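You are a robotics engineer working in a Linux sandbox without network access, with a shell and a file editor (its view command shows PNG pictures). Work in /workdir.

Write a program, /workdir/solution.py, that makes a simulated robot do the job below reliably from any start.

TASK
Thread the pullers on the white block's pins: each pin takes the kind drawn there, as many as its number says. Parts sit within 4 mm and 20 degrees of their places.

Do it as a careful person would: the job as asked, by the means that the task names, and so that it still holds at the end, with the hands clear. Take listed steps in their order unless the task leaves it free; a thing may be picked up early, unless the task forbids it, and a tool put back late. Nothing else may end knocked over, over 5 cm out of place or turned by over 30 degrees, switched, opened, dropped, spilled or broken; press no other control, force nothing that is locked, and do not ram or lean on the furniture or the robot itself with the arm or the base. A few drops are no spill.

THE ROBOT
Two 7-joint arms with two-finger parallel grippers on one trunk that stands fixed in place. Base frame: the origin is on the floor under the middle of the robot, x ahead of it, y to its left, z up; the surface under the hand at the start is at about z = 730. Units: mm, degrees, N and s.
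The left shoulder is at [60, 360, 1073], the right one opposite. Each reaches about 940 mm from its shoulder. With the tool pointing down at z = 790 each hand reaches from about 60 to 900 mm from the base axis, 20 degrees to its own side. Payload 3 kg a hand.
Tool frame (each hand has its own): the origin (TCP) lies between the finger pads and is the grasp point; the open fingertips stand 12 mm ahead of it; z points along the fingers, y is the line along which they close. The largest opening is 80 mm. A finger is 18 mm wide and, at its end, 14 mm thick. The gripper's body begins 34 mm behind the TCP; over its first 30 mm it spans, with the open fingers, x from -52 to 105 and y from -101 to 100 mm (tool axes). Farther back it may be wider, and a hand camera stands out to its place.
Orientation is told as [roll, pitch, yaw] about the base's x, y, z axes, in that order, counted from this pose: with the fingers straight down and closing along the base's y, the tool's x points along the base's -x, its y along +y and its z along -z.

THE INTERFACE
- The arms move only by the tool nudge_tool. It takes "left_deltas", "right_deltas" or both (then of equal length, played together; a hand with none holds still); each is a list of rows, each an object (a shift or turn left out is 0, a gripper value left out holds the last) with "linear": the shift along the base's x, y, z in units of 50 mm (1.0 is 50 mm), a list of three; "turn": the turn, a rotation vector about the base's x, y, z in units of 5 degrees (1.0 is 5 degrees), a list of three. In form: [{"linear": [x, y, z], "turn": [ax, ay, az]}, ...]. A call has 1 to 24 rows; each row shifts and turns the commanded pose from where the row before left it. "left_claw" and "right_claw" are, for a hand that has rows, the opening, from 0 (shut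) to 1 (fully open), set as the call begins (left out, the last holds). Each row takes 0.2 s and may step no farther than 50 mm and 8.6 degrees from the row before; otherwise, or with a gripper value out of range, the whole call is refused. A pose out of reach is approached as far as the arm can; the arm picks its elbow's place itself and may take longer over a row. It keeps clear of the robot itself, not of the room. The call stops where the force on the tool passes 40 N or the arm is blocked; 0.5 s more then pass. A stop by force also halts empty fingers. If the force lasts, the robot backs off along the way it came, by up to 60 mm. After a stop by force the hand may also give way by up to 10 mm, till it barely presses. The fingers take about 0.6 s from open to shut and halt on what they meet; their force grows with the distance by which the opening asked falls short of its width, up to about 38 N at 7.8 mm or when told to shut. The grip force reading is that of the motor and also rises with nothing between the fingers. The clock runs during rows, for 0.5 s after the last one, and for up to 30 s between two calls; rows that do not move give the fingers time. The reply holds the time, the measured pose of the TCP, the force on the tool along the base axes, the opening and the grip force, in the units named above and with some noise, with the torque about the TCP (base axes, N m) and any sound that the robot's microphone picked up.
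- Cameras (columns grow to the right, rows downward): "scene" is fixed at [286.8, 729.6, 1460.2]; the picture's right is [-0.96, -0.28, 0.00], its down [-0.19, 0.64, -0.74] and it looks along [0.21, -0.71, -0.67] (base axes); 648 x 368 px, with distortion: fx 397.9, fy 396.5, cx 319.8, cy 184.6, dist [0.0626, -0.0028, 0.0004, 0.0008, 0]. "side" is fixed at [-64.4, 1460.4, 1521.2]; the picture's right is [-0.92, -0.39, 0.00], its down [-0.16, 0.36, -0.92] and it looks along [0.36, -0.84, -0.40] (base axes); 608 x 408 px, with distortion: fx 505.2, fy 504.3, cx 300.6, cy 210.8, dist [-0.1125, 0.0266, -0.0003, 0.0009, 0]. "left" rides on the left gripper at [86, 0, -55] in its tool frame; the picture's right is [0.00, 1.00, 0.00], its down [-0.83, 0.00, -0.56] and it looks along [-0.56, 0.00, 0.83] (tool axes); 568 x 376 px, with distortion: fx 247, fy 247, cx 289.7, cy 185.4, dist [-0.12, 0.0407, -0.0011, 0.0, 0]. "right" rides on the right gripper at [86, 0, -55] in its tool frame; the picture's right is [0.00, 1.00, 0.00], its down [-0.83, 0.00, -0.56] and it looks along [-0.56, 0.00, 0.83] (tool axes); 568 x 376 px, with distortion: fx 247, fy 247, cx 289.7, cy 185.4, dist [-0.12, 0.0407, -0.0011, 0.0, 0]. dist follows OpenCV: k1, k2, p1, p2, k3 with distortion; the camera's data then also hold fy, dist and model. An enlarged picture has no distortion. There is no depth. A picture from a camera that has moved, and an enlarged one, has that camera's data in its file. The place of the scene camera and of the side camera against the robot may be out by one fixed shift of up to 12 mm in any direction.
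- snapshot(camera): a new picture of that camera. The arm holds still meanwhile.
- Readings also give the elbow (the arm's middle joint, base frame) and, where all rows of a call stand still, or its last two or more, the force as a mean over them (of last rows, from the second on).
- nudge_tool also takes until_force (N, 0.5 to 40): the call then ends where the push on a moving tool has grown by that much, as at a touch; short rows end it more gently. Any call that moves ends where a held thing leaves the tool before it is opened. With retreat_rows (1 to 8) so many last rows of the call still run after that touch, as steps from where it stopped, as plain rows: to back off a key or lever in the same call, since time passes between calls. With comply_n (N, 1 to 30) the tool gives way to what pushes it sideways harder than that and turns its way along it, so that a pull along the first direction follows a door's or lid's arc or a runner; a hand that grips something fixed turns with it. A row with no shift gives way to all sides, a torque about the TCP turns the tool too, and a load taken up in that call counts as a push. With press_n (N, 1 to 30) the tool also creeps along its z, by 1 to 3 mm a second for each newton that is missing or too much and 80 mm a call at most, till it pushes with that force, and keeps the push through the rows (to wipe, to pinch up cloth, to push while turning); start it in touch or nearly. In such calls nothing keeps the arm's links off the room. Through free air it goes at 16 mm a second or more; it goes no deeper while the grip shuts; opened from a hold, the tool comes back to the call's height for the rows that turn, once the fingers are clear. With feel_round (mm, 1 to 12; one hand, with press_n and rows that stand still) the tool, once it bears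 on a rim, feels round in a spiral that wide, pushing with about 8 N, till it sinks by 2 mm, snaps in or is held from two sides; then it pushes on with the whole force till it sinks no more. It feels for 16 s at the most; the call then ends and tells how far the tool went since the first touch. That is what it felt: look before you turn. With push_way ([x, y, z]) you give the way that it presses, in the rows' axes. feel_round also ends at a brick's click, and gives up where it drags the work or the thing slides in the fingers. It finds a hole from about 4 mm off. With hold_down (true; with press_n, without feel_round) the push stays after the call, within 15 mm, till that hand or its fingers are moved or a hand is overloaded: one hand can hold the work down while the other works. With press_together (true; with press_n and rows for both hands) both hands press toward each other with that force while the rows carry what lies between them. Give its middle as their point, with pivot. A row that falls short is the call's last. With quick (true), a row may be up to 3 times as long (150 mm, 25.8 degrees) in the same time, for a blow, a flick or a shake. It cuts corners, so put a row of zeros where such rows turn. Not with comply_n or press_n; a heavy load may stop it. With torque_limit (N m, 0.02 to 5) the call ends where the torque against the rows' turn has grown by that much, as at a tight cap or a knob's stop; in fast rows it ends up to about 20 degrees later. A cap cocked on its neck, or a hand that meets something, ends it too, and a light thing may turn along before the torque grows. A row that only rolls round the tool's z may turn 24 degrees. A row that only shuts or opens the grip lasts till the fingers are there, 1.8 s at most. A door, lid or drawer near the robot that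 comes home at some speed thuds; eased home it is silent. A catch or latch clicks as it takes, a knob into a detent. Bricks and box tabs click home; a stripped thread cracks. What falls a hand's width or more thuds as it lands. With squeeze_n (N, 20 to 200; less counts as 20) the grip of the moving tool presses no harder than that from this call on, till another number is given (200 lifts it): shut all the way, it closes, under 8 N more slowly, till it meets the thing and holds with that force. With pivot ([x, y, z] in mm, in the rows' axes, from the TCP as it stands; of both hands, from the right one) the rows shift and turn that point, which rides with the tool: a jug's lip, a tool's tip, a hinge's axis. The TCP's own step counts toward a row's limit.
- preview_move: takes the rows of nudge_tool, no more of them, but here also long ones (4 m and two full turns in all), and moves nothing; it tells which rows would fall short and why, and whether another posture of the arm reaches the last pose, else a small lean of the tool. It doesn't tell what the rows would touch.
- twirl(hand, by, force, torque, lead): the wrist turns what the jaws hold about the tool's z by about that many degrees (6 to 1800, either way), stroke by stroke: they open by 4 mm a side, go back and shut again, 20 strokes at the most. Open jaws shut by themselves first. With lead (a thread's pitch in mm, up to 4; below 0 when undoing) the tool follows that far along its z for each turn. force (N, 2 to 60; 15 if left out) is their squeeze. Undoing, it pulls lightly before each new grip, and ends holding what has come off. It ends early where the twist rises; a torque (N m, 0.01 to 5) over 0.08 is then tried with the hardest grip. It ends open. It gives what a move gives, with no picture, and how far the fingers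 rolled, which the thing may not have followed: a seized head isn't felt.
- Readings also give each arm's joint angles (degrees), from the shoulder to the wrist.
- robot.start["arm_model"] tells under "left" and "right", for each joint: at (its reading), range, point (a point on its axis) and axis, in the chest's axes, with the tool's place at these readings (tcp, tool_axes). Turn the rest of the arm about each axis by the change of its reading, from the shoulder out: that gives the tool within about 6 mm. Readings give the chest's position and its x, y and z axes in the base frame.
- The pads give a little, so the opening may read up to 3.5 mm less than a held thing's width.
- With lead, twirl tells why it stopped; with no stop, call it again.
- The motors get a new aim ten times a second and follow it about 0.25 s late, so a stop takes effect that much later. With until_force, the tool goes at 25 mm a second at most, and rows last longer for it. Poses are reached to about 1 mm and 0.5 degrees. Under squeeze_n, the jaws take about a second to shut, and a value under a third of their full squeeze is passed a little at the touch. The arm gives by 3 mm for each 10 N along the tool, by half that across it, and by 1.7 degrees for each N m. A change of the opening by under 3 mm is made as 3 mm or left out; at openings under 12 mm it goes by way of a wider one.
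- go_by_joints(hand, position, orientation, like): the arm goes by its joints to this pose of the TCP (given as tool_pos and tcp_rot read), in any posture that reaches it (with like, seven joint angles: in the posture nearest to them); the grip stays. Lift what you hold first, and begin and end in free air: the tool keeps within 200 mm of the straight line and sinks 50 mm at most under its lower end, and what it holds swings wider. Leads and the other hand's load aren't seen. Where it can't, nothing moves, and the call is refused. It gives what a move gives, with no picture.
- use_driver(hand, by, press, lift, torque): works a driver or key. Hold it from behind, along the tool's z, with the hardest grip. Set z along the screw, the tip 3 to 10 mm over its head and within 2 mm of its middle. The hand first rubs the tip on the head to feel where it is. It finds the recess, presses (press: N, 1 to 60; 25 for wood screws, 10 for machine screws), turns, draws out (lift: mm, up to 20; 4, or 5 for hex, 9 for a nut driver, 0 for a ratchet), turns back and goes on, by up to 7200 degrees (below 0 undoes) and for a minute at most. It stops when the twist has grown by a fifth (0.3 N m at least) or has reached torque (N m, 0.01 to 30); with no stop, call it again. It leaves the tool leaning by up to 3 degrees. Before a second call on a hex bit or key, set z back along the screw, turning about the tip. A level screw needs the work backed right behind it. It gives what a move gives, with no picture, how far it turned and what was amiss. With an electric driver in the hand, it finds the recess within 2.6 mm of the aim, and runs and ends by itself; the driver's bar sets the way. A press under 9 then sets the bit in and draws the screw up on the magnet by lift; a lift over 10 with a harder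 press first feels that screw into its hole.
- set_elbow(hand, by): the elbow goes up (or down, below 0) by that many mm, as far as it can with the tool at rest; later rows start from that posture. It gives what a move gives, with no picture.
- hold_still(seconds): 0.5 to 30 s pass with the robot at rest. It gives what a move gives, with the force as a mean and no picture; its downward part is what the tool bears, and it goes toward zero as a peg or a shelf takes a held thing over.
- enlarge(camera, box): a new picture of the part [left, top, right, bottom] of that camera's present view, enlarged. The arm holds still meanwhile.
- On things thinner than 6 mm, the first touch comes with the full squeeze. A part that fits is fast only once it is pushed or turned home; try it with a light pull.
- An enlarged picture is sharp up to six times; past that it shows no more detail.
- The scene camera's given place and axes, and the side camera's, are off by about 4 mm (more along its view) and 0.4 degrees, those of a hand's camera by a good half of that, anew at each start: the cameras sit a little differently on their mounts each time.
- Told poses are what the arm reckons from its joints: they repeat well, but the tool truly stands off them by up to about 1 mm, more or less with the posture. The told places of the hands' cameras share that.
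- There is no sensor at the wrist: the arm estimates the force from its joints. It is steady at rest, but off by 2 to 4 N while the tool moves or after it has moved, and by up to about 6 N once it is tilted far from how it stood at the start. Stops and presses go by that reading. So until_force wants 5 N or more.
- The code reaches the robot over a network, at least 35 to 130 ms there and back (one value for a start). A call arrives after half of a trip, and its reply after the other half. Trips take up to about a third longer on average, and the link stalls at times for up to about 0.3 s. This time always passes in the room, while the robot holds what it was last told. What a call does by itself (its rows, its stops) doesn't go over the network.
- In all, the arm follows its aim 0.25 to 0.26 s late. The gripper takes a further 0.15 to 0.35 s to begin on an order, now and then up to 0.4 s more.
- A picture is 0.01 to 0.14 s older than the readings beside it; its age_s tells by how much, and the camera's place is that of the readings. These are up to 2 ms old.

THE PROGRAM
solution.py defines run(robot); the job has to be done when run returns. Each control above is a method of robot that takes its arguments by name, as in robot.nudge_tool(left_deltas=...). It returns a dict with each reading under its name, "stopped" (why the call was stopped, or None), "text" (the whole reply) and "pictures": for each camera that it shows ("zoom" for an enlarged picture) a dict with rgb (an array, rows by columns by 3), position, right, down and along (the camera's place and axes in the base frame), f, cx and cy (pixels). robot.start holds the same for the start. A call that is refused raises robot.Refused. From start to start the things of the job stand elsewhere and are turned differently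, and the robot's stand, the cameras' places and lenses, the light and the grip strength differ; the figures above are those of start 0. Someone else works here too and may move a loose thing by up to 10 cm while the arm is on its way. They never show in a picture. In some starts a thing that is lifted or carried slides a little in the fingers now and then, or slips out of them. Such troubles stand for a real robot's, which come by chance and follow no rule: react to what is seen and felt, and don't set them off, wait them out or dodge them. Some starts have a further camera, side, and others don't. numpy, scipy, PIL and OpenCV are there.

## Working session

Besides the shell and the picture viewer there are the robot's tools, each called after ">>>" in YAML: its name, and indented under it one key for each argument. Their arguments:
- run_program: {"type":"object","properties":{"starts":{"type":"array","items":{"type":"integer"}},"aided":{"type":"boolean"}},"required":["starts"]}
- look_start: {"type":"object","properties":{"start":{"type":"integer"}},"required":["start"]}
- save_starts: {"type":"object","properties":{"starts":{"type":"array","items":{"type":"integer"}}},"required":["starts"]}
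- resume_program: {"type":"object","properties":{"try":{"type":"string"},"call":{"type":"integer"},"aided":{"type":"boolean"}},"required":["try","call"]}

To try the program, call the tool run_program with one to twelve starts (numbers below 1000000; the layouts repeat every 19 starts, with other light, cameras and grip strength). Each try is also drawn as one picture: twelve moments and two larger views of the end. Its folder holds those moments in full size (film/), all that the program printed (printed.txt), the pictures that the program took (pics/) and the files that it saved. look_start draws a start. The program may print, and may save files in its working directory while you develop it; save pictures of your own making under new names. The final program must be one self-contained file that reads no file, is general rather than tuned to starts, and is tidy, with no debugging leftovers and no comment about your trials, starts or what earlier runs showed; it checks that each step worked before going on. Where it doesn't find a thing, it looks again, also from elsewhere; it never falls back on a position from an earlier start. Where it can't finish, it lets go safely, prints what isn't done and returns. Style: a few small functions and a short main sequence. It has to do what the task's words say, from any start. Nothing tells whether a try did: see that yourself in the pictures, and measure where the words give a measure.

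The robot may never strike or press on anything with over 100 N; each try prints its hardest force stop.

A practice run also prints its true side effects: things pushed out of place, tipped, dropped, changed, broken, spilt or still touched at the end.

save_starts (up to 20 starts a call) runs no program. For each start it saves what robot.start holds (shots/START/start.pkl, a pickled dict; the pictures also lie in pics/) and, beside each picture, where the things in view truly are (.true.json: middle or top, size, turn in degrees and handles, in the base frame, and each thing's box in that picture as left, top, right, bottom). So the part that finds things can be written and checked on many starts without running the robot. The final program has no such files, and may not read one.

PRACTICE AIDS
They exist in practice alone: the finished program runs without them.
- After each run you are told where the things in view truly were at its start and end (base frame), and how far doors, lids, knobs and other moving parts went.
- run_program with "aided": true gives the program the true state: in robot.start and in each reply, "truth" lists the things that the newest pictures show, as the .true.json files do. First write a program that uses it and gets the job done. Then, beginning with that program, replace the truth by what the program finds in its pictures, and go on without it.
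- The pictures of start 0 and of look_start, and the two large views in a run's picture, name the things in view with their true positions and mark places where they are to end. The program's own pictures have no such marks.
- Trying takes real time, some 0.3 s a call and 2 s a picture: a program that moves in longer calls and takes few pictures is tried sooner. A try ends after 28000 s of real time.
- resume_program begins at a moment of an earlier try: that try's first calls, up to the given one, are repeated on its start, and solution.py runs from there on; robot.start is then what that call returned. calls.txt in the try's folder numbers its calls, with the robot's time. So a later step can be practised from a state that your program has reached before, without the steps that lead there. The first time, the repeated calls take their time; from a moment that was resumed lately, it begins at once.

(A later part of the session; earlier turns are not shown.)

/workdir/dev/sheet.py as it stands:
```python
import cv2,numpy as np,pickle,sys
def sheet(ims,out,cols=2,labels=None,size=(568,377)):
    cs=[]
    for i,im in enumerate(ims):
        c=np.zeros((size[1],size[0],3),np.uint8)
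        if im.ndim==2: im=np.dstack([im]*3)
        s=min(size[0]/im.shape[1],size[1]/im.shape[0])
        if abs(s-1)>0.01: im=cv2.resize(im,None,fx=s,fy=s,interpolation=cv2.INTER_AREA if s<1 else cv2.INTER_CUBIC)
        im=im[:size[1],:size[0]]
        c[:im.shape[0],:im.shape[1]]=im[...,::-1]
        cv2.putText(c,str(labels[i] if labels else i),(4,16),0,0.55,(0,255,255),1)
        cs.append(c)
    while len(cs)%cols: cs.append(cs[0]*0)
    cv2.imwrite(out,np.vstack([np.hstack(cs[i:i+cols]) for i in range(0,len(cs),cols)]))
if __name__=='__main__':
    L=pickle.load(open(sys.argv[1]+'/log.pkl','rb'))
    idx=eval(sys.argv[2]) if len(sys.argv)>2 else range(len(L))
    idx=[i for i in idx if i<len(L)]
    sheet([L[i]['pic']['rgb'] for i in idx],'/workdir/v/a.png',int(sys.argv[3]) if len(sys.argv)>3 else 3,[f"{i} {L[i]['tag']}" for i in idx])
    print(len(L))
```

>>> run_program:
  starts: [304,305,306,307,308,309,310,311,312,313,314,315]
  aided: false

```text
start 304: the program ran to its end; ended at 1250 s after 803 calls; force stops 0; side effects: none; picture: runs/021_start304/film.png
truly, at the start (base frame, mm): ribbed bag puller middle [796.0, 181.0, 732.0], turned 72.0 degrees; ribbed bag puller middle [587.0, 251.0, 745.0], turned -58.0 degrees; ribbed bag puller middle [742.0, -475.0, 745.0], turned -176.0 degrees; ribbed bag puller middle [473.0, 362.0, 732.0], turned 2.0 degrees; ribbed bag puller middle [425.0, -321.0, 732.0], turned -80.0 degrees; ribbed bag puller middle [767.0, -110.0, 741.0], turned 85.0 degrees; ribbed bag puller middle [749.0, 150.0, 745.0], turned -66.0 degrees; ribbed bag puller middle [681.0, -400.0, 745.0], turned -88.0 degrees; teardrop bag puller middle [498.0, -20.0, 741.0], turned -149.0 degrees; teardrop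 bag puller middle [505.0, -337.0, 745.0], turned -125.0 degrees; teardrop bag puller middle [673.0, -458.0, 745.0], turned -77.0 degrees; teardrop bag puller middle [715.0, 365.0, 738.0], turned 73.0 degrees; teardrop bag puller middle [488.0, 44.0, 741.0], turned -161.0 degrees; teardrop bag puller middle [629.0, 300.0, 745.0], turned -6.0 degrees; long bag puller middle [727.0, -329.0, 745.0], turned 82.0 degrees; long bag puller middle [532.0, -421.0, 745.0], turned 84.0 degrees
truly, at the end (base frame, mm): ribbed bag puller middle [583.0, 19.0, 791.0], turned -89.0 degrees; ribbed bag puller middle [583.0, -73.0, 786.0], turned -89.0 degrees; ribbed bag puller middle [582.0, -164.0, 786.0], turned -90.0 degrees; ribbed bag puller middle [582.0, -74.0, 791.0], turned -90.0 degrees; ribbed bag puller middle [581.0, -165.0, 796.0], turned -90.0 degrees; ribbed bag puller middle [582.0, 19.0, 786.0], turned -90.0 degrees; ribbed bag puller middle [582.0, 19.0, 796.0], turned -90.0 degrees; ribbed bag puller middle [582.0, -166.0, 791.0], turned -90.0 degrees; teardrop bag puller middle [639.0, -164.0, 786.0], turned -90.0 degrees; teardrop bag puller middle [641.0, -165.0, 791.0], turned -90.0 degrees; teardrop bag puller middle [640.0, -164.0, 796.0], turned -89.0 degrees; teardrop bag puller middle [641.0, 19.0, 791.0], turned -89.0 degrees; teardrop bag puller middle [640.0, -72.0, 786.0], turned -90.0 degrees; teardrop bag puller middle [640.0, 19.0, 786.0], turned -89.0 degrees; long bag puller middle [698.0, -79.0, 786.0], turned -92.0 degrees; long bag puller middle [698.0, -171.0, 786.0], turned -91.0 degrees

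start 305: the program ran to its end; ended at 1392 s after 892 calls; force stops 1, the hardest at 40 N; side effects: none; picture: runs/021_start305/film.png
truly, at the start (base frame, mm): ribbed bag puller middle [811.0, 184.0, 732.0], turned 56.0 degrees; ribbed bag puller middle [385.0, -58.0, 741.0], turned -44.0 degrees; ribbed bag puller middle [537.0, -497.0, 745.0], turned 91.0 degrees; ribbed bag puller middle [455.0, 130.0, 745.0], turned 128.0 degrees; ribbed bag puller middle [432.0, -362.0, 745.0], turned 144.0 degrees; ribbed bag puller middle [664.0, -294.0, 741.0], turned 175.0 degrees; ribbed bag puller middle [737.0, 178.0, 732.0], turned -162.0 degrees; ribbed bag puller middle [663.0, -200.0, 741.0], turned 110.0 degrees; teardrop bag puller middle [374.0, 78.0, 745.0], turned 4.0 degrees; teardrop bag puller middle [367.0, -514.0, 745.0], turned 161.0 degrees; teardrop bag puller middle [708.0, -376.0, 732.0], turned 150.0 degrees; teardrop bag puller middle [527.0, 167.0, 745.0], turned 131.0 degrees; teardrop bag puller middle [455.0, 312.0, 732.0], turned 1.0 degrees; teardrop bag puller middle [396.0, -177.0, 741.0], turned -110.0 degrees; long bag puller middle [627.0, -379.0, 745.0], turned 82.0 degrees; long bag puller middle [432.0, -471.0, 745.0], turned 84.0 degrees
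truly, at the end (base frame, mm): ribbed bag puller middle [483.0, -31.0, 791.0], turned -89.0 degrees; ribbed bag puller middle [482.0, -123.0, 791.0], turned -90.0 degrees; ribbed bag puller middle [482.0, -215.0, 786.0], turned -90.0 degrees; ribbed bag puller middle [482.0, -31.0, 786.0], turned -89.0 degrees; ribbed bag puller middle [482.0, -215.0, 791.0], turned -90.0 degrees; ribbed bag puller middle [482.0, -215.0, 796.0], turned -90.0 degrees; ribbed bag puller middle [483.0, -31.0, 796.0], turned -89.0 degrees; ribbed bag puller middle [482.0, -124.0, 786.0], turned -90.0 degrees; teardrop bag puller middle [541.0, -31.0, 791.0], turned -90.0 degrees; teardrop bag puller middle [540.0, -123.0, 786.0], turned -90.0 degrees; teardrop bag puller middle [540.0, -215.0, 796.0], turned -90.0 degrees; teardrop bag puller middle [539.0, -215.0, 786.0], turned -90.0 degrees; teardrop bag puller middle [540.0, -31.0, 786.0], turned -89.0 degrees; teardrop bag puller middle [540.0, -215.0, 791.0], turned -90.0 degrees; long bag puller middle [598.0, -131.0, 786.0], turned -91.0 degrees; long bag puller middle [598.0, -222.0, 786.0], turned -91.0 degrees

start 306: the program ran to its end; ended at 1197 s after 803 calls; force stops 0; side effects: none; picture: runs/021_start306/film.png
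truly, at the start (base frame, mm): ribbed bag puller middle [873.0, 244.0, 732.0], turned 147.0 degrees; ribbed bag puller middle [450.0, 8.0, 741.0], turned -72.0 degrees; ribbed bag puller middle [465.0, -413.0, 745.0], turned -33.0 degrees; ribbed bag puller middle [540.0, 364.0, 745.0], turned -138.0 degrees; ribbed bag puller middle [596.0, -402.0, 745.0], turned 93.0 degrees; ribbed bag puller middle [741.0, -385.0, 745.0], turned 169.0 degrees; ribbed bag puller middle [782.0, 122.0, 739.0], turned 18.0 degrees; ribbed bag puller middle [685.0, -316.0, 745.0], turned 91.0 degrees; teardrop bag puller middle [426.0, -89.0, 736.0], turned -77.0 degrees; teardrop bag puller middle [462.0, -143.0, 741.0], turned 11.0 degrees; teardrop bag puller middle [678.0, -371.0, 745.0], turned -97.0 degrees; teardrop bag puller middle [535.0, 217.0, 745.0], turned 95.0 degrees; teardrop bag puller middle [649.0, 416.0, 737.0], turned -70.0 degrees; teardrop bag puller middle [494.0, 74.0, 741.0], turned -32.0 degrees; long bag puller middle [727.0, -279.0, 745.0], turned 82.0 degrees; long bag puller middle [532.0, -371.0, 745.0], turned 84.0 degrees
truly, at the end (base frame, mm): ribbed bag puller middle [583.0, 69.0, 796.0], turned -90.0 degrees; ribbed bag puller middle [582.0, 70.0, 786.0], turned -90.0 degrees; ribbed bag puller middle [582.0, -115.0, 791.0], turned -90.0 degrees; ribbed bag puller middle [582.0, -23.0, 791.0], turned -89.0 degrees; ribbed bag puller middle [582.0, -116.0, 786.0], turned -90.0 degrees; ribbed bag puller middle [582.0, -23.0, 786.0], turned -90.0 degrees; ribbed bag puller middle [582.0, 68.0, 791.0], turned -90.0 degrees; ribbed bag puller middle [582.0, -115.0, 796.0], turned -90.0 degrees; teardrop bag puller middle [640.0, -114.0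, 791.0], turned -89.0 degrees; teardrop bag puller middle [640.0, -114.0, 786.0], turned -90.0 degrees; teardrop bag puller middle [640.0, -114.0, 796.0], turned -90.0 degrees; teardrop bag puller middle [641.0, 69.0, 791.0], turned -90.0 degrees; teardrop bag puller middle [641.0, 69.0, 786.0], turned -91.0 degrees; teardrop bag puller middle [641.0, -23.0, 786.0], turned -90.0 degrees; long bag puller middle [699.0, -30.0, 791.0], turned -91.0 degrees; long bag puller middle [699.0, -123.0, 786.0], turned -89.0 degrees

start 307: the program ran to its end; ended at 1294 s after 860 calls; force stops 2, the hardest at 40 N; side effects: none; picture: runs/021_start307/film.png
truly, at the start (base frame, mm): ribbed bag puller middle [790.0, 239.0, 732.0], turned -102.0 degrees; ribbed bag puller middle [518.0, 219.0, 745.0], turned -173.0 degrees; ribbed bag puller middle [486.0, -301.0, 745.0], turned -151.0 degrees; ribbed bag puller middle [529.0, 294.0, 745.0], turned -9.0 degrees; ribbed bag puller middle [487.0, -390.0, 745.0], turned -177.0 degrees; ribbed bag puller middle [727.0, -421.0, 745.0], turned 90.0 degrees; ribbed bag puller middle [785.0, 152.0, 738.0], turned 48.0 degrees; ribbed bag puller middle [781.0, -150.0, 738.0], turned -72.0 degrees; teardrop bag puller middle [528.0, 173.0, 745.0], turned 102.0 degrees; teardrop bag puller middle [510.0, -138.0, 741.0], turned 125.0 degrees; teardrop bag puller middle [686.0, -392.0, 745.0], turned -130.0 degrees; teardrop bag puller middle [585.0, 141.0, 745.0], turned -117.0 degrees; teardrop bag puller middle [473.0, 4.0, 741.0], turned 81.0 degrees; teardrop bag puller middle [466.0, 148.0, 745.0], turned 21.0 degrees; long bag puller middle [727.0, -329.0, 745.0], turned 82.0 degrees; long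 bag puller middle [532.0, -421.0, 745.0], turned 84.0 degrees
truly, at the end (base frame, mm): ribbed bag puller middle [583.0, 20.0, 791.0], turned -89.0 degrees; ribbed bag puller middle [583.0, 19.0, 786.0], turned -89.0 degrees; ribbed bag puller middle [583.0, -165.0, 796.0], turned -90.0 degrees; ribbed bag puller middle [583.0, -73.0, 786.0], turned -90.0 degrees; ribbed bag puller middle [582.0, -165.0, 791.0], turned -91.0 degrees; ribbed bag puller middle [582.0, -165.0, 786.0], turned -90.0 degrees; ribbed bag puller middle [583.0, 20.0, 796.0], turned -89.0 degrees; ribbed bag puller middle [583.0, -73.0, 791.0], turned -89.0 degrees; teardrop bag puller middle [640.0, 20.0, 786.0], turned -90.0 degrees; teardrop bag puller middle [641.0, -164.0, 791.0], turned -90.0 degrees; teardrop bag puller middle [640.0, -165.0, 796.0], turned -89.0 degrees; teardrop bag puller middle [640.0, 19.0, 791.0], turned -91.0 degrees; teardrop bag puller middle [640.0, -165.0, 786.0], turned -90.0 degrees; teardrop bag puller middle [641.0, -73.0, 786.0], turned -91.0 degrees; long bag puller middle [698.0, -80.0, 786.0], turned -91.0 degrees; long bag puller middle [698.0, -171.0, 786.0], turned -90.0 degrees

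start 308: the program ran to its end; ended at 1172 s after 755 calls; force stops 1, the hardest at 40 N; side effects: none; picture: runs/021_start308/film.png
truly, at the start (base frame, mm): ribbed bag puller middle [861.0, 332.0, 732.0], turned 74.0 degrees; ribbed bag puller middle [428.0, 107.0, 738.0], turned -41.0 degrees; ribbed bag puller middle [629.0, -271.0, 745.0], turned -98.0 degrees; ribbed bag puller middle [521.0, 419.0, 745.0], turned 59.0 degrees; ribbed bag puller middle [575.0, -295.0, 745.0], turned -43.0 degrees; ribbed bag puller middle [788.0, -235.0, 737.0], turned -49.0 degrees; ribbed bag puller middle [730.0, 405.0, 745.0], turned 145.0 degrees; ribbed bag puller middle [796.0, -304.0, 732.0], turned 15.0 degrees; teardrop bag puller middle [648.0, 306.0, 745.0], turned -177.0 degrees; teardrop bag puller middle [485.0, -79.0, 741.0], turned -15.0 degrees; teardrop bag puller middle [698.0, -307.0, 745.0], turned -148.0 degrees; teardrop bag puller middle [424.0, 174.0, 737.0], turned -47.0 degrees; teardrop bag puller middle [503.0, 115.0, 741.0], turned 142.0 degrees; teardrop bag puller middle [579.0, 324.0, 745.0], turned -73.0 degrees; long bag puller middle [727.0, -179.0, 745.0], turned 82.0 degrees; long bag puller middle [532.0, -271.0, 745.0], turned 84.0 degrees
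truly, at the end (base frame, mm): ribbed bag puller middle [581.0, 169.0, 786.0], turned -90.0 degrees; ribbed bag puller middle [582.0, 169.0, 791.0], turned -88.0 degrees; ribbed bag puller middle [583.0, -14.0, 791.0], turned -91.0 degrees; ribbed bag puller middle [582.0, 77.0, 791.0], turned -90.0 degrees; ribbed bag puller middle [583.0, -14.0, 786.0], turned -90.0 degrees; ribbed bag puller middle [583.0, 77.0, 786.0], turned -91.0 degrees; ribbed bag puller middle [581.0, 168.0, 796.0], turned -91.0 degrees; ribbed bag puller middle [583.0, -14.0, 796.0], turned -90.0 degrees; teardrop bag puller middle [640.0, 169.0, 791.0], turned -91.0 degrees; teardrop bag puller middle [640.0, -14.0, 791.0], turned -90.0 degrees; teardrop bag puller middle [641.0, -14.0, 796.0], turned -90.0 degrees; teardrop bag puller middle [639.0, 77.0, 786.0], turned -89.0 degrees; teardrop bag puller middle [640.0, -15.0, 786.0], turned -90.0 degrees; teardrop bag puller middle [640.0, 169.0, 786.0], turned -92.0 degrees; long bag puller middle [698.0, 70.0, 786.0], turned -90.0 degrees; long bag puller middle [699.0, -22.0, 786.0], turned -90.0 degrees

start 309: the program ran to its end; ended at 1045 s after 697 calls; force stops 0; side effects: none; picture: runs/021_start309/film.png
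truly, at the start (base frame, mm): ribbed bag puller middle [648.0, 228.0, 745.0], turned 69.0 degrees; ribbed bag puller middle [601.0, 141.0, 741.0], turned -1.0 degrees; ribbed bag puller middle [671.0, -461.0, 732.0], turned -5.0 degrees; ribbed bag puller middle [508.0, 277.0, 745.0], turned -163.0 degrees; ribbed bag puller middle [557.0, -387.0, 745.0], turned -84.0 degrees; ribbed bag puller middle [741.0, -324.0, 737.0], turned 11.0 degrees; ribbed bag puller middle [691.0, 310.0, 745.0], turned -137.0 degrees; ribbed bag puller middle [734.0, -149.0, 738.0], turned -1.0 degrees; teardrop bag puller middle [426.0, 258.0, 745.0], turned -128.0 degrees; teardrop bag puller middle [430.0, -286.0, 745.0], turned -115.0 degrees; teardrop bag puller middle [628.0, -371.0, 745.0], turned -97.0 degrees; teardrop bag puller middle [409.0, -6.0, 741.0], turned -131.0 degrees; teardrop bag puller middle [527.0, 222.0, 745.0], turned -49.0 degrees; teardrop bag puller middle [394.0, 66.0, 741.0], turned -83.0 degrees; long bag puller middle [677.0, -279.0, 745.0], turned 82.0 degrees; long bag puller middle [482.0, -371.0, 745.0], turned 84.0 degrees
truly, at the end (base frame, mm): ribbed bag puller middle [533.0, 70.0, 786.0], turned -90.0 degrees; ribbed bag puller middle [533.0, 70.0, 791.0], turned -90.0 degrees; ribbed bag puller middle [532.0, -24.0, 786.0], turned -90.0 degrees; ribbed bag puller middle [533.0, 70.0, 796.0], turned -89.0 degrees; ribbed bag puller middle [532.0, -116.0, 786.0], turned -89.0 degrees; ribbed bag puller middle [531.0, -115.0, 791.0], turned -91.0 degrees; ribbed bag puller middle [532.0, -23.0, 791.0], turned -89.0 degrees; ribbed bag puller middle [533.0, -116.0, 796.0], turned -91.0 degrees; teardrop bag puller middle [590.0, 69.0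, 786.0], turned -90.0 degrees; teardrop bag puller middle [591.0, -115.0, 791.0], turned -87.0 degrees; teardrop bag puller middle [591.0, -114.0, 796.0], turned -91.0 degrees; teardrop bag puller middle [591.0, -114.0, 786.0], turned -91.0 degrees; teardrop bag puller middle [590.0, 69.0, 791.0], turned -90.0 degrees; teardrop bag puller middle [591.0, -22.0, 786.0], turned -90.0 degrees; long bag puller middle [649.0, -30.0, 786.0], turned -90.0 degrees; long bag puller middle [648.0, -121.0, 786.0], turned -91.0 degrees

start 310: the program ran to its end; ended at 1165 s after 798 calls; force stops 1, the hardest at 40 N; side effects: none; picture: runs/021_start310/film.png
truly, at the start (base frame, mm): ribbed bag puller middle [733.0, 346.0, 738.0], turned 67.0 degrees; ribbed bag puller middle [450.0, 107.0, 741.0], turned 136.0 degrees; ribbed bag puller middle [439.0, -364.0, 745.0], turned -47.0 degrees; ribbed bag puller middle [437.0, 194.0, 741.0], turned 17.0 degrees; ribbed bag puller middle [532.0, -357.0, 745.0], turned 64.0 degrees; ribbed bag puller middle [736.0, -170.0, 732.0], turned 104.0 degrees; ribbed bag puller middle [671.0, 328.0, 745.0], turned -65.0 degrees; ribbed bag puller middle [628.0, -229.0, 745.0], turned -87.0 degrees; teardrop bag puller middle [515.0, 300.0, 745.0], turned -177.0 degrees; teardrop bag puller middle [380.0, -244.0, 738.0], turned 98.0 degrees; teardrop bag puller middle [626.0, -300.0, 745.0], turned -33.0 degrees; teardrop bag puller middle [511.0, 232.0, 745.0], turned 67.0 degrees; teardrop bag puller middle [606.0, 465.0, 738.0], turned 72.0 degrees; teardrop bag puller middle [585.0, 290.0, 745.0], turned 9.0 degrees; long bag puller middle [677.0, -229.0, 745.0], turned 82.0 degrees; long bag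 puller middle [482.0, -321.0, 745.0], turned 84.0 degrees
truly, at the end (base frame, mm): ribbed bag puller middle [533.0, 120.0, 791.0], turned -91.0 degrees; ribbed bag puller middle [533.0, 118.0, 786.0], turned -89.0 degrees; ribbed bag puller middle [533.0, -66.0, 796.0], turned -90.0 degrees; ribbed bag puller middle [532.0, 28.0, 791.0], turned -89.0 degrees; ribbed bag puller middle [533.0, -65.0, 786.0], turned -90.0 degrees; ribbed bag puller middle [532.0, 28.0, 786.0], turned -89.0 degrees; ribbed bag puller middle [532.0, 119.0, 796.0], turned -91.0 degrees; ribbed bag puller middle [532.0, -65.0, 791.0], turned -90.0 degrees; teardrop bag puller middle [590.0, 119.0, 791.0], turned -90.0 degrees; teardrop bag puller middle [590.0, -64.0, 791.0], turned -89.0 degrees; teardrop bag puller middle [591.0, -64.0, 796.0], turned -89.0 degrees; teardrop bag puller middle [591.0, -64.0, 786.0], turned -89.0 degrees; teardrop bag puller middle [590.0, 119.0, 786.0], turned -91.0 degrees; teardrop bag puller middle [591.0, 27.0, 786.0], turned -90.0 degrees; long bag puller middle [648.0, 21.0, 786.0], turned -90.0 degrees; long bag puller middle [648.0, -72.0, 786.0], turned -90.0 degrees

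start 311: the program ran to its end; ended at 1118 s after 764 calls; force stops 0; side effects: none; picture: runs/021_start311/film.png
truly, at the start (base frame, mm): ribbed bag puller middle [629.0, 118.0, 745.0], turned -142.0 degrees; ribbed bag puller middle [433.0, -20.0, 741.0], turned -84.0 degrees; ribbed bag puller middle [653.0, -563.0, 738.0], turned -65.0 degrees; ribbed bag puller middle [484.0, 277.0, 745.0], turned -167.0 degrees; ribbed bag puller middle [451.0, -286.0, 741.0], turned -97.0 degrees; ribbed bag puller middle [607.0, -503.0, 745.0], turned 55.0 degrees; ribbed bag puller middle [671.0, 183.0, 745.0], turned 135.0 degrees; ribbed bag puller middle [628.0, -379.0, 745.0], turned -87.0 degrees; teardrop bag puller middle [467.0, -152.0, 741.0], turned -101.0 degrees; teardrop bag puller middle [422.0, -89.0, 741.0], turned 47.0 degrees; teardrop bag puller middle [754.0, -420.0, 732.0], turned -88.0 degrees; teardrop bag puller middle [570.0, 79.0, 745.0], turned 15.0 degrees; teardrop bag puller middle [586.0, 315.0, 737.0], turned -62.0 degrees; teardrop bag puller middle [402.0, -175.0, 741.0], turned -135.0 degrees; long bag puller middle [677.0, -379.0, 745.0], turned 82.0 degrees; long bag puller middle [482.0, -471.0, 745.0], turned 84.0 degrees
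truly, at the end (base frame, mm): ribbed bag puller middle [532.0, -31.0, 786.0], turned -90.0 degrees; ribbed bag puller middle [532.0, -31.0, 791.0], turned -90.0 degrees; ribbed bag puller middle [533.0, -214.0, 791.0], turned -86.0 degrees; ribbed bag puller middle [532.0, -122.0, 791.0], turned -89.0 degrees; ribbed bag puller middle [532.0, -122.0, 786.0], turned -90.0 degrees; ribbed bag puller middle [531.0, -215.0, 786.0], turned -91.0 degrees; ribbed bag puller middle [532.0, -31.0, 796.0], turned -89.0 degrees; ribbed bag puller middle [532.0, -214.0, 796.0], turned -91.0 degrees; teardrop bag puller middle [591.0, -215.0, 796.0], turned -90.0 degrees; teardrop bag puller middle [591.0, -215.0, 786.0], turned -90.0 degrees; teardrop bag puller middle [590.0, -122.0, 786.0], turned -90.0 degrees; teardrop bag puller middle [590.0, -31.0, 791.0], turned -90.0 degrees; teardrop bag puller middle [591.0, -31.0, 786.0], turned -90.0 degrees; teardrop bag puller middle [590.0, -214.0, 791.0], turned -90.0 degrees; long bag puller middle [648.0, -130.0, 786.0], turned -90.0 degrees; long bag puller middle [648.0, -221.0, 786.0], turned -92.0 degrees

start 312: the program ran to its end; ended at 1342 s after 899 calls; force stops 0; side effects: none; picture: runs/021_start312/film.png
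truly, at the start (base frame, mm): ribbed bag puller middle [753.0, 19.0, 732.0], turned 83.0 degrees; ribbed bag puller middle [457.0, 32.0, 741.0], turned -178.0 degrees; ribbed bag puller middle [493.0, -467.0, 737.0], turned 77.0 degrees; ribbed bag puller middle [427.0, 172.0, 745.0], turned 164.0 degrees; ribbed bag puller middle [685.0, -424.0, 745.0], turned 9.0 degrees; ribbed bag puller middle [741.0, -313.0, 732.0], turned -109.0 degrees; ribbed bag puller middle [690.0, 294.0, 745.0], turned -172.0 degrees; ribbed bag puller middle [638.0, -377.0, 745.0], turned 0.0 degrees; teardrop bag puller middle [534.0, 229.0, 745.0], turned -55.0 degrees; teardrop bag puller middle [541.0, -420.0, 745.0], turned 174.0 degrees; teardrop bag puller middle [726.0, -164.0, 738.0], turned -96.0 degrees; teardrop bag puller middle [548.0, 326.0, 745.0], turned -137.0 degrees; teardrop bag puller middle [428.0, 122.0, 741.0], turned 74.0 degrees; teardrop bag puller middle [398.0, 36.0, 741.0], turned -94.0 degrees; long bag puller middle [677.0, -279.0, 745.0], turned 82.0 degrees; long bag puller middle [482.0, -371.0, 745.0], turned 84.0 degrees
truly, at the end (base frame, mm): ribbed bag puller middle [533.0, 70.0, 796.0], turned -88.0 degrees; ribbed bag puller middle [532.0, 70.0, 786.0], turned -89.0 degrees; ribbed bag puller middle [532.0, -22.0, 786.0], turned -91.0 degrees; ribbed bag puller middle [533.0, 70.0, 791.0], turned -89.0 degrees; ribbed bag puller middle [533.0, -116.0, 791.0], turned -90.0 degrees; ribbed bag puller middle [532.0, -115.0, 796.0], turned -91.0 degrees; ribbed bag puller middle [533.0, -22.0, 791.0], turned -89.0 degrees; ribbed bag puller middle [532.0, -116.0, 786.0], turned -90.0 degrees; teardrop bag puller middle [591.0, 69.0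, 791.0], turned -89.0 degrees; teardrop bag puller middle [590.0, -114.0, 796.0], turned -90.0 degrees; teardrop bag puller middle [591.0, -114.0, 791.0], turned -91.0 degrees; teardrop bag puller middle [590.0, 70.0, 786.0], turned -90.0 degrees; teardrop bag puller middle [591.0, -23.0, 786.0], turned -91.0 degrees; teardrop bag puller middle [591.0, -115.0, 786.0], turned -91.0 degrees; long bag puller middle [648.0, -30.0, 786.0], turned -91.0 degrees; long bag puller middle [649.0, -122.0, 786.0], turned -91.0 degrees

start 313: the program ran to its end; ended at 1232 s after 800 calls; force stops 0; side effects: none; picture: runs/021_start313/film.png
truly, at the start (base frame, mm): ribbed bag puller middle [791.0, 96.0, 745.0], turned 153.0 degrees; ribbed bag puller middle [523.0, 156.0, 745.0], turned 116.0 degrees; ribbed bag puller middle [524.0, -443.0, 745.0], turned -132.0 degrees; ribbed bag puller middle [554.0, 312.0, 738.0], turned 139.0 degrees; ribbed bag puller middle [519.0, -385.0, 745.0], turned 116.0 degrees; ribbed bag puller middle [729.0, -462.0, 745.0], turned -53.0 degrees; ribbed bag puller middle [789.0, 150.0, 745.0], turned -157.0 degrees; ribbed bag puller middle [840.0, -335.0, 732.0], turned -120.0 degrees; teardrop bag puller middle [502.0, -57.0, 741.0], turned -121.0 degrees; teardrop bag puller middle [584.0, -400.0, 745.0], turned 84.0 degrees; teardrop bag puller middle [849.0, -456.0, 732.0], turned -15.0 degrees; teardrop bag puller middle [472.0, 261.0, 732.0], turned -78.0 degrees; teardrop bag puller middle [475.0, -140.0, 738.0], turned 39.0 degrees; teardrop bag puller middle [515.0, 18.0, 741.0], turned 164.0 degrees; long bag puller middle [777.0, -379.0, 745.0], turned 82.0 degrees; long bag puller middle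 [582.0, -471.0, 745.0], turned 84.0 degrees
truly, at the end (base frame, mm): ribbed bag puller middle [633.0, -32.0, 786.0], turned -90.0 degrees; ribbed bag puller middle [632.0, -123.0, 791.0], turned -90.0 degrees; ribbed bag puller middle [631.0, -216.0, 791.0], turned -94.0 degrees; ribbed bag puller middle [633.0, -32.0, 796.0], turned -89.0 degrees; ribbed bag puller middle [633.0, -214.0, 796.0], turned -90.0 degrees; ribbed bag puller middle [632.0, -214.0, 786.0], turned -90.0 degrees; ribbed bag puller middle [633.0, -31.0, 791.0], turned -89.0 degrees; ribbed bag puller middle [631.0, -123.0, 786.0], turned -95.0 degrees; teardrop bag puller middle [692.0, -214.0, 791.0], turned -89.0 degrees; teardrop bag puller middle [691.0, -213.0, 796.0], turned -89.0 degrees; teardrop bag puller middle [691.0, -122.0, 786.0], turned -90.0 degrees; teardrop bag puller middle [690.0, -30.0, 786.0], turned -91.0 degrees; teardrop bag puller middle [690.0, -30.0, 791.0], turned -92.0 degrees; teardrop bag puller middle [690.0, -213.0, 786.0], turned -89.0 degrees; long bag puller middle [748.0, -128.0, 786.0], turned -91.0 degrees; long bag puller middle [749.0, -221.0, 786.0], turned -90.0 degrees

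start 314: the program ran to its end; ended at 1250 s after 840 calls; force stops 3, the hardest at 40 N; side effects: none; picture: runs/021_start314/film.png
truly, at the start (base frame, mm): ribbed bag puller middle [741.0, 138.0, 745.0], turned 104.0 degrees; ribbed bag puller middle [548.0, 153.0, 745.0], turned -131.0 degrees; ribbed bag puller middle [426.0, -370.0, 732.0], turned -91.0 degrees; ribbed bag puller middle [597.0, 315.0, 745.0], turned -162.0 degrees; ribbed bag puller middle [520.0, -297.0, 745.0], turned -98.0 degrees; ribbed bag puller middle [714.0, -414.0, 745.0], turned -97.0 degrees; ribbed bag puller middle [790.0, 182.0, 737.0], turned -10.0 degrees; ribbed bag puller middle [785.0, -62.0, 738.0], turned -133.0 degrees; teardrop bag puller middle [501.0, -11.0, 741.0], turned -146.0 degrees; teardrop bag puller middle [477.0, -201.0, 741.0], turned -3.0 degrees; teardrop bag puller middle [777.0, -177.0, 740.0], turned 56.0 degrees; teardrop bag puller middle [607.0, 234.0, 745.0], turned 165.0 degrees; teardrop bag puller middle [500.0, -122.0, 741.0], turned -148.0 degrees; teardrop bag puller middle [421.0, -13.0, 732.0], turned -68.0 degrees; long bag puller middle [727.0, -329.0, 745.0], turned 82.0 degrees; long bag puller middle [532.0, -421.0, 745.0], turned 84.0 degrees
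truly, at the end (base frame, mm): ribbed bag puller middle [582.0, 18.0, 786.0], turned -90.0 degrees; ribbed bag puller middle [582.0, 19.0, 791.0], turned -91.0 degrees; ribbed bag puller middle [582.0, -165.0, 791.0], turned -89.0 degrees; ribbed bag puller middle [582.0, -73.0, 791.0], turned -89.0 degrees; ribbed bag puller middle [583.0, -166.0, 796.0], turned -89.0 degrees; ribbed bag puller middle [583.0, -165.0, 786.0], turned -89.0 degrees; ribbed bag puller middle [582.0, 19.0, 796.0], turned -90.0 degrees; ribbed bag puller middle [582.0, -73.0, 786.0], turned -90.0 degrees; teardrop bag puller middle [641.0, -73.0, 786.0], turned -90.0 degrees; teardrop bag puller middle [640.0, -165.0, 786.0], turned -90.0 degrees; teardrop bag puller middle [640.0, -164.0, 796.0], turned -90.0 degrees; teardrop bag puller middle [640.0, 19.0, 786.0], turned -90.0 degrees; teardrop bag puller middle [640.0, -165.0, 791.0], turned -90.0 degrees; teardrop bag puller middle [640.0, 20.0, 791.0], turned -90.0 degrees; long bag puller middle [699.0, -80.0, 791.0], turned -91.0 degrees; long bag puller middle [698.0, -172.0, 786.0], turned -89.0 degrees

start 315: the program ran to its end; ended at 1222 s after 792 calls; force stops 0; side effects: none; picture: runs/021_start315/film.png
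truly, at the start (base frame, mm): ribbed bag puller middle [843.0, 178.0, 732.0], turned -157.0 degrees; ribbed bag puller middle [626.0, 128.0, 745.0], turned 14.0 degrees; ribbed bag puller middle [619.0, -454.0, 745.0], turned -18.0 degrees; ribbed bag puller middle [577.0, 290.0, 745.0], turned 110.0 degrees; ribbed bag puller middle [762.0, -515.0, 732.0], turned 27.0 degrees; ribbed bag puller middle [832.0, -314.0, 732.0], turned 80.0 degrees; ribbed bag puller middle [762.0, 299.0, 745.0], turned -168.0 degrees; ribbed bag puller middle [712.0, -364.0, 745.0], turned -16.0 degrees; teardrop bag puller middle [497.0, -98.0, 741.0], turned -164.0 degrees; teardrop bag puller middle [488.0, -421.0, 745.0], turned 90.0 degrees; teardrop bag puller middle [833.0, -193.0, 732.0], turned 151.0 degrees; teardrop bag puller middle [543.0, 356.0, 739.0], turned 7.0 degrees; teardrop bag puller middle [626.0, 248.0, 745.0], turned 77.0 degrees; teardrop bag puller middle [512.0, 64.0, 741.0], turned 11.0 degrees; long bag puller middle [757.0, -329.0, 745.0], turned 82.0 degrees; long bag puller middle [562.0, -421.0, 745.0], turned 84.0 degrees
truly, at the end (base frame, mm): ribbed bag puller middle [613.0, 18.0, 791.0], turned -91.0 degrees; ribbed bag puller middle [613.0, 19.0, 786.0], turned -90.0 degrees; ribbed bag puller middle [613.0, -164.0, 786.0], turned -89.0 degrees; ribbed bag puller middle [613.0, 19.0, 796.0], turned -90.0 degrees; ribbed bag puller middle [613.0, -164.0, 791.0], turned -89.0 degrees; ribbed bag puller middle [613.0, -73.0, 786.0], turned -89.0 degrees; ribbed bag puller middle [613.0, -74.0, 791.0], turned -90.0 degrees; ribbed bag puller middle [613.0, -164.0, 796.0], turned -89.0 degrees; teardrop bag puller middle [670.0, -164.0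, 786.0], turned -89.0 degrees; teardrop bag puller middle [671.0, -163.0, 796.0], turned -89.0 degrees; teardrop bag puller middle [671.0, -163.0, 791.0], turned -89.0 degrees; teardrop bag puller middle [671.0, 19.0, 786.0], turned -90.0 degrees; teardrop bag puller middle [670.0, 20.0, 791.0], turned -91.0 degrees; teardrop bag puller middle [670.0, -73.0, 786.0], turned -91.0 degrees; long bag puller middle [728.0, -79.0, 786.0], turned -90.0 degrees; long bag puller middle [728.0, -170.0, 786.0], turned -91.0 degrees
```

```bash
cd /workdir; for d in runs/021_start3*; do echo "$d: $(wc -c < $d/printed.txt) $(head -c 400 $d/printed.txt)"; done; ls runs/021_start304; ls runs/021_start304/film; ls runs/021_start304/pics | tail -8; cat dev/lib.py | head -80
```

```text
runs/021_start304: 0 
runs/021_start305: 0 
runs/021_start306: 0 
runs/021_start307: 0 
runs/021_start308: 0 
runs/021_start309: 0 
runs/021_start310: 0 
runs/021_start311: 0 
runs/021_start312: 0 
runs/021_start313: 0 
runs/021_start314: 0 
runs/021_start315: 0 
calls.txt
film
film.png
pics
printed.txt
solution.py
00_0s.png
01_38s.png
02_87s.png
03_122s.png
04_209s.png
05_287s.png
06_445s.png
07_611s.png
08_754s.png
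09_882s.png
10_1088s.png
11_1250s.png
856_right.json
856_right.png
857_zoom.json
857_zoom.png
859_zoom.json
859_zoom.png
861_zoom.json
861_zoom.png
import sys,pickle,glob,re,cv2,numpy as np
sys.path[:0]=['/workdir/src','/workdir/dev']
import main as M
from main import *
from sheet import sheet
M.dbg=lambda *a:None; M.keep=lambda *a,**k:None
np.set_printoptions(precision=2,suppress=True,linewidth=170)
def folder(n,s=None):
    return sorted(glob.glob(f'/workdir/runs/{int(n):03d}_start{"*" if s is None else s}'))[0]
class Pic(dict):
    def __missing__(p,k):
        if k!='rgb': raise KeyError(k)
        p[k]=cv2.imread(p['file'])[...,::-1].copy(); return p[k]
def log(n,s=None):
    f=folder(n,s); L=pickle.load(open(f+'/log.pkl','rb'))
    files=sorted([x for x in glob.glob(f+'/pics/*.png') if '/000_' not in x],key=lambda x:int(x.split('/')[-1].split('_')[0]))
    for e in L:
        e['views']=[(v[0] if 'rgb' in v[0] else Pic(v[0],file=files[v[0]['n']]),*v[1:]) for v in e['views']]
    return L
def show(n,s,idx,out='/workdir/v/a.png',cols=4,size=(380,380),raw=False):
    L=log(n,s); ims=[]; lab=[]
    for i in idx:
        e=L[i]
        for a in e['views']:
            v=View(*a); im=v.rgb
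            if raw: im=a[0]['rgb']
            elif e['kind'] and e['pose'] is not None: im=draw(v,PULLERS[e['kind']],compose(e['hand'],e['pose']) if 'hand' in e else e['pose'])
            ims.append(im); lab.append(f"{s}:{i} {e['tag']}")
    if out: sheet(ims,out,cols,lab,size=size)
    return ims,lab
def draw(v,edges,pose,im=None,col=(255,0,0),k=1,r=12):
    if im is None: im=cv2.resize(v.rgb,None,fx=k,fy=k,interpolation=cv2.INTER_CUBIC)
    e=edges[edges[:,6]==0] if edges.shape[1]>6 else edges
    for x,y in (v.cells(placed(e[:,:3],pose))+.5)*k-.5:
        if abs(x)<1e4 and abs(y)<1e4: cv2.circle(im,(int(x*16),int(y*16)),r,col,-1,cv2.LINE_AA,4)
    return im
def table_of(n,s=None):
    d=pickle.load(open(folder(n,s)+'/table.pkl','rb'))
    t=Table()
    t.block,t.board,t.card=d['block'],d['board'],d['card']
    t.clutter=np.unpackbits(d['clutter']).reshape(Table.SHAPE)
    F=lambda C,p:C(**{k:v for k,v in p.items() if k in C.__dataclass_fields__}); t.pins=[F(Pin,p) for p in d['pins']]; t.pullers=[F(Puller,p) for p in d['pullers']]
    t.redraw()
    class R: start=d['start']
    hands=[Hand(R,n,t) for n in('left','right')]
    for h,e in zip(hands,d['errors']): h.error=e
    hands[0].other,hands[1].other=hands[::-1]
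    return t,hands
```

View /workdir/runs/021_start313/film.png

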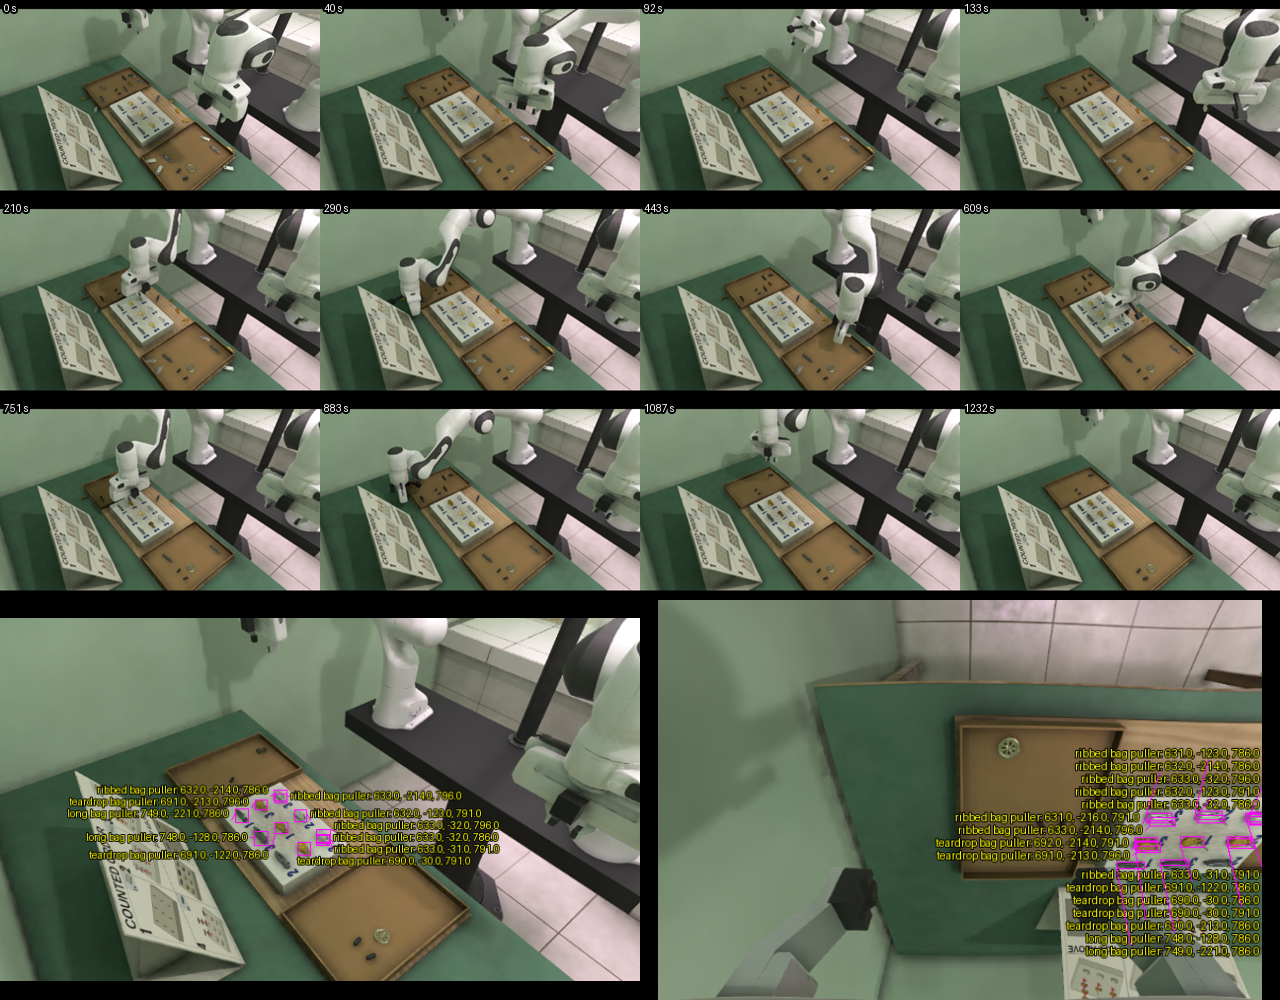

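```bash
cd /workdir && cat runs/021_start304/pics/861_zoom.json | head -c 900; echo; cat > dev/endviews.py <<'E'
import sys,glob,json,cv2,numpy as np
sys.path[:0]=['/workdir/src','/workdir/dev']
from lib import *
BL={0:(640,-75),1:(540,-125),2:(640,-25),3:(640,-75),4:(640,75),5:(590,-25),6:(590,25),7:(590,-125),8:(590,-25),9:(690,-125),10:(640,-75),11:(670,-75),12:(640,-25),13:(590,25),14:(640,-125),15:(690,25),16:(590,-75),17:(590,25),18:(590,25)}
n=int(sys.argv[1]); ims=[]; lab=[]
for f in sorted(glob.glob(f'/workdir/runs/{n:03d}_start*'))[int(sys.argv[2]):int(sys.argv[3])]:
    s=int(f.split('start')[-1])
    z=sorted(glob.glob(f+'/pics/*_zoom.png'),key=lambda x:int(x.split('/')[-1].split('_')[0]))[-2:]
    for x in z:
        ims.append(cv2.imread(x)[...,::-1].copy()); lab.append(f"{s} {x.split('/')[-1]}")
sheet(ims,'/workdir/v/a.png',4,lab,size=(480,320))
E
python3 dev/endviews.py 21 0 6 && cp v/a.png v/b.png && python3 dev/endviews.py 21 6 12
```

```text
{"position": [638.6, -4.2, 1034.8], "right": [-0.007, -1.0, -0.0028], "down": [-0.9694, 0.0061, 0.2455], "along": [-0.2454, 0.0044, -0.9694], "f": 419.8, "cx": 285.2, "cy": 317.7, "age_s": 0.027}
```

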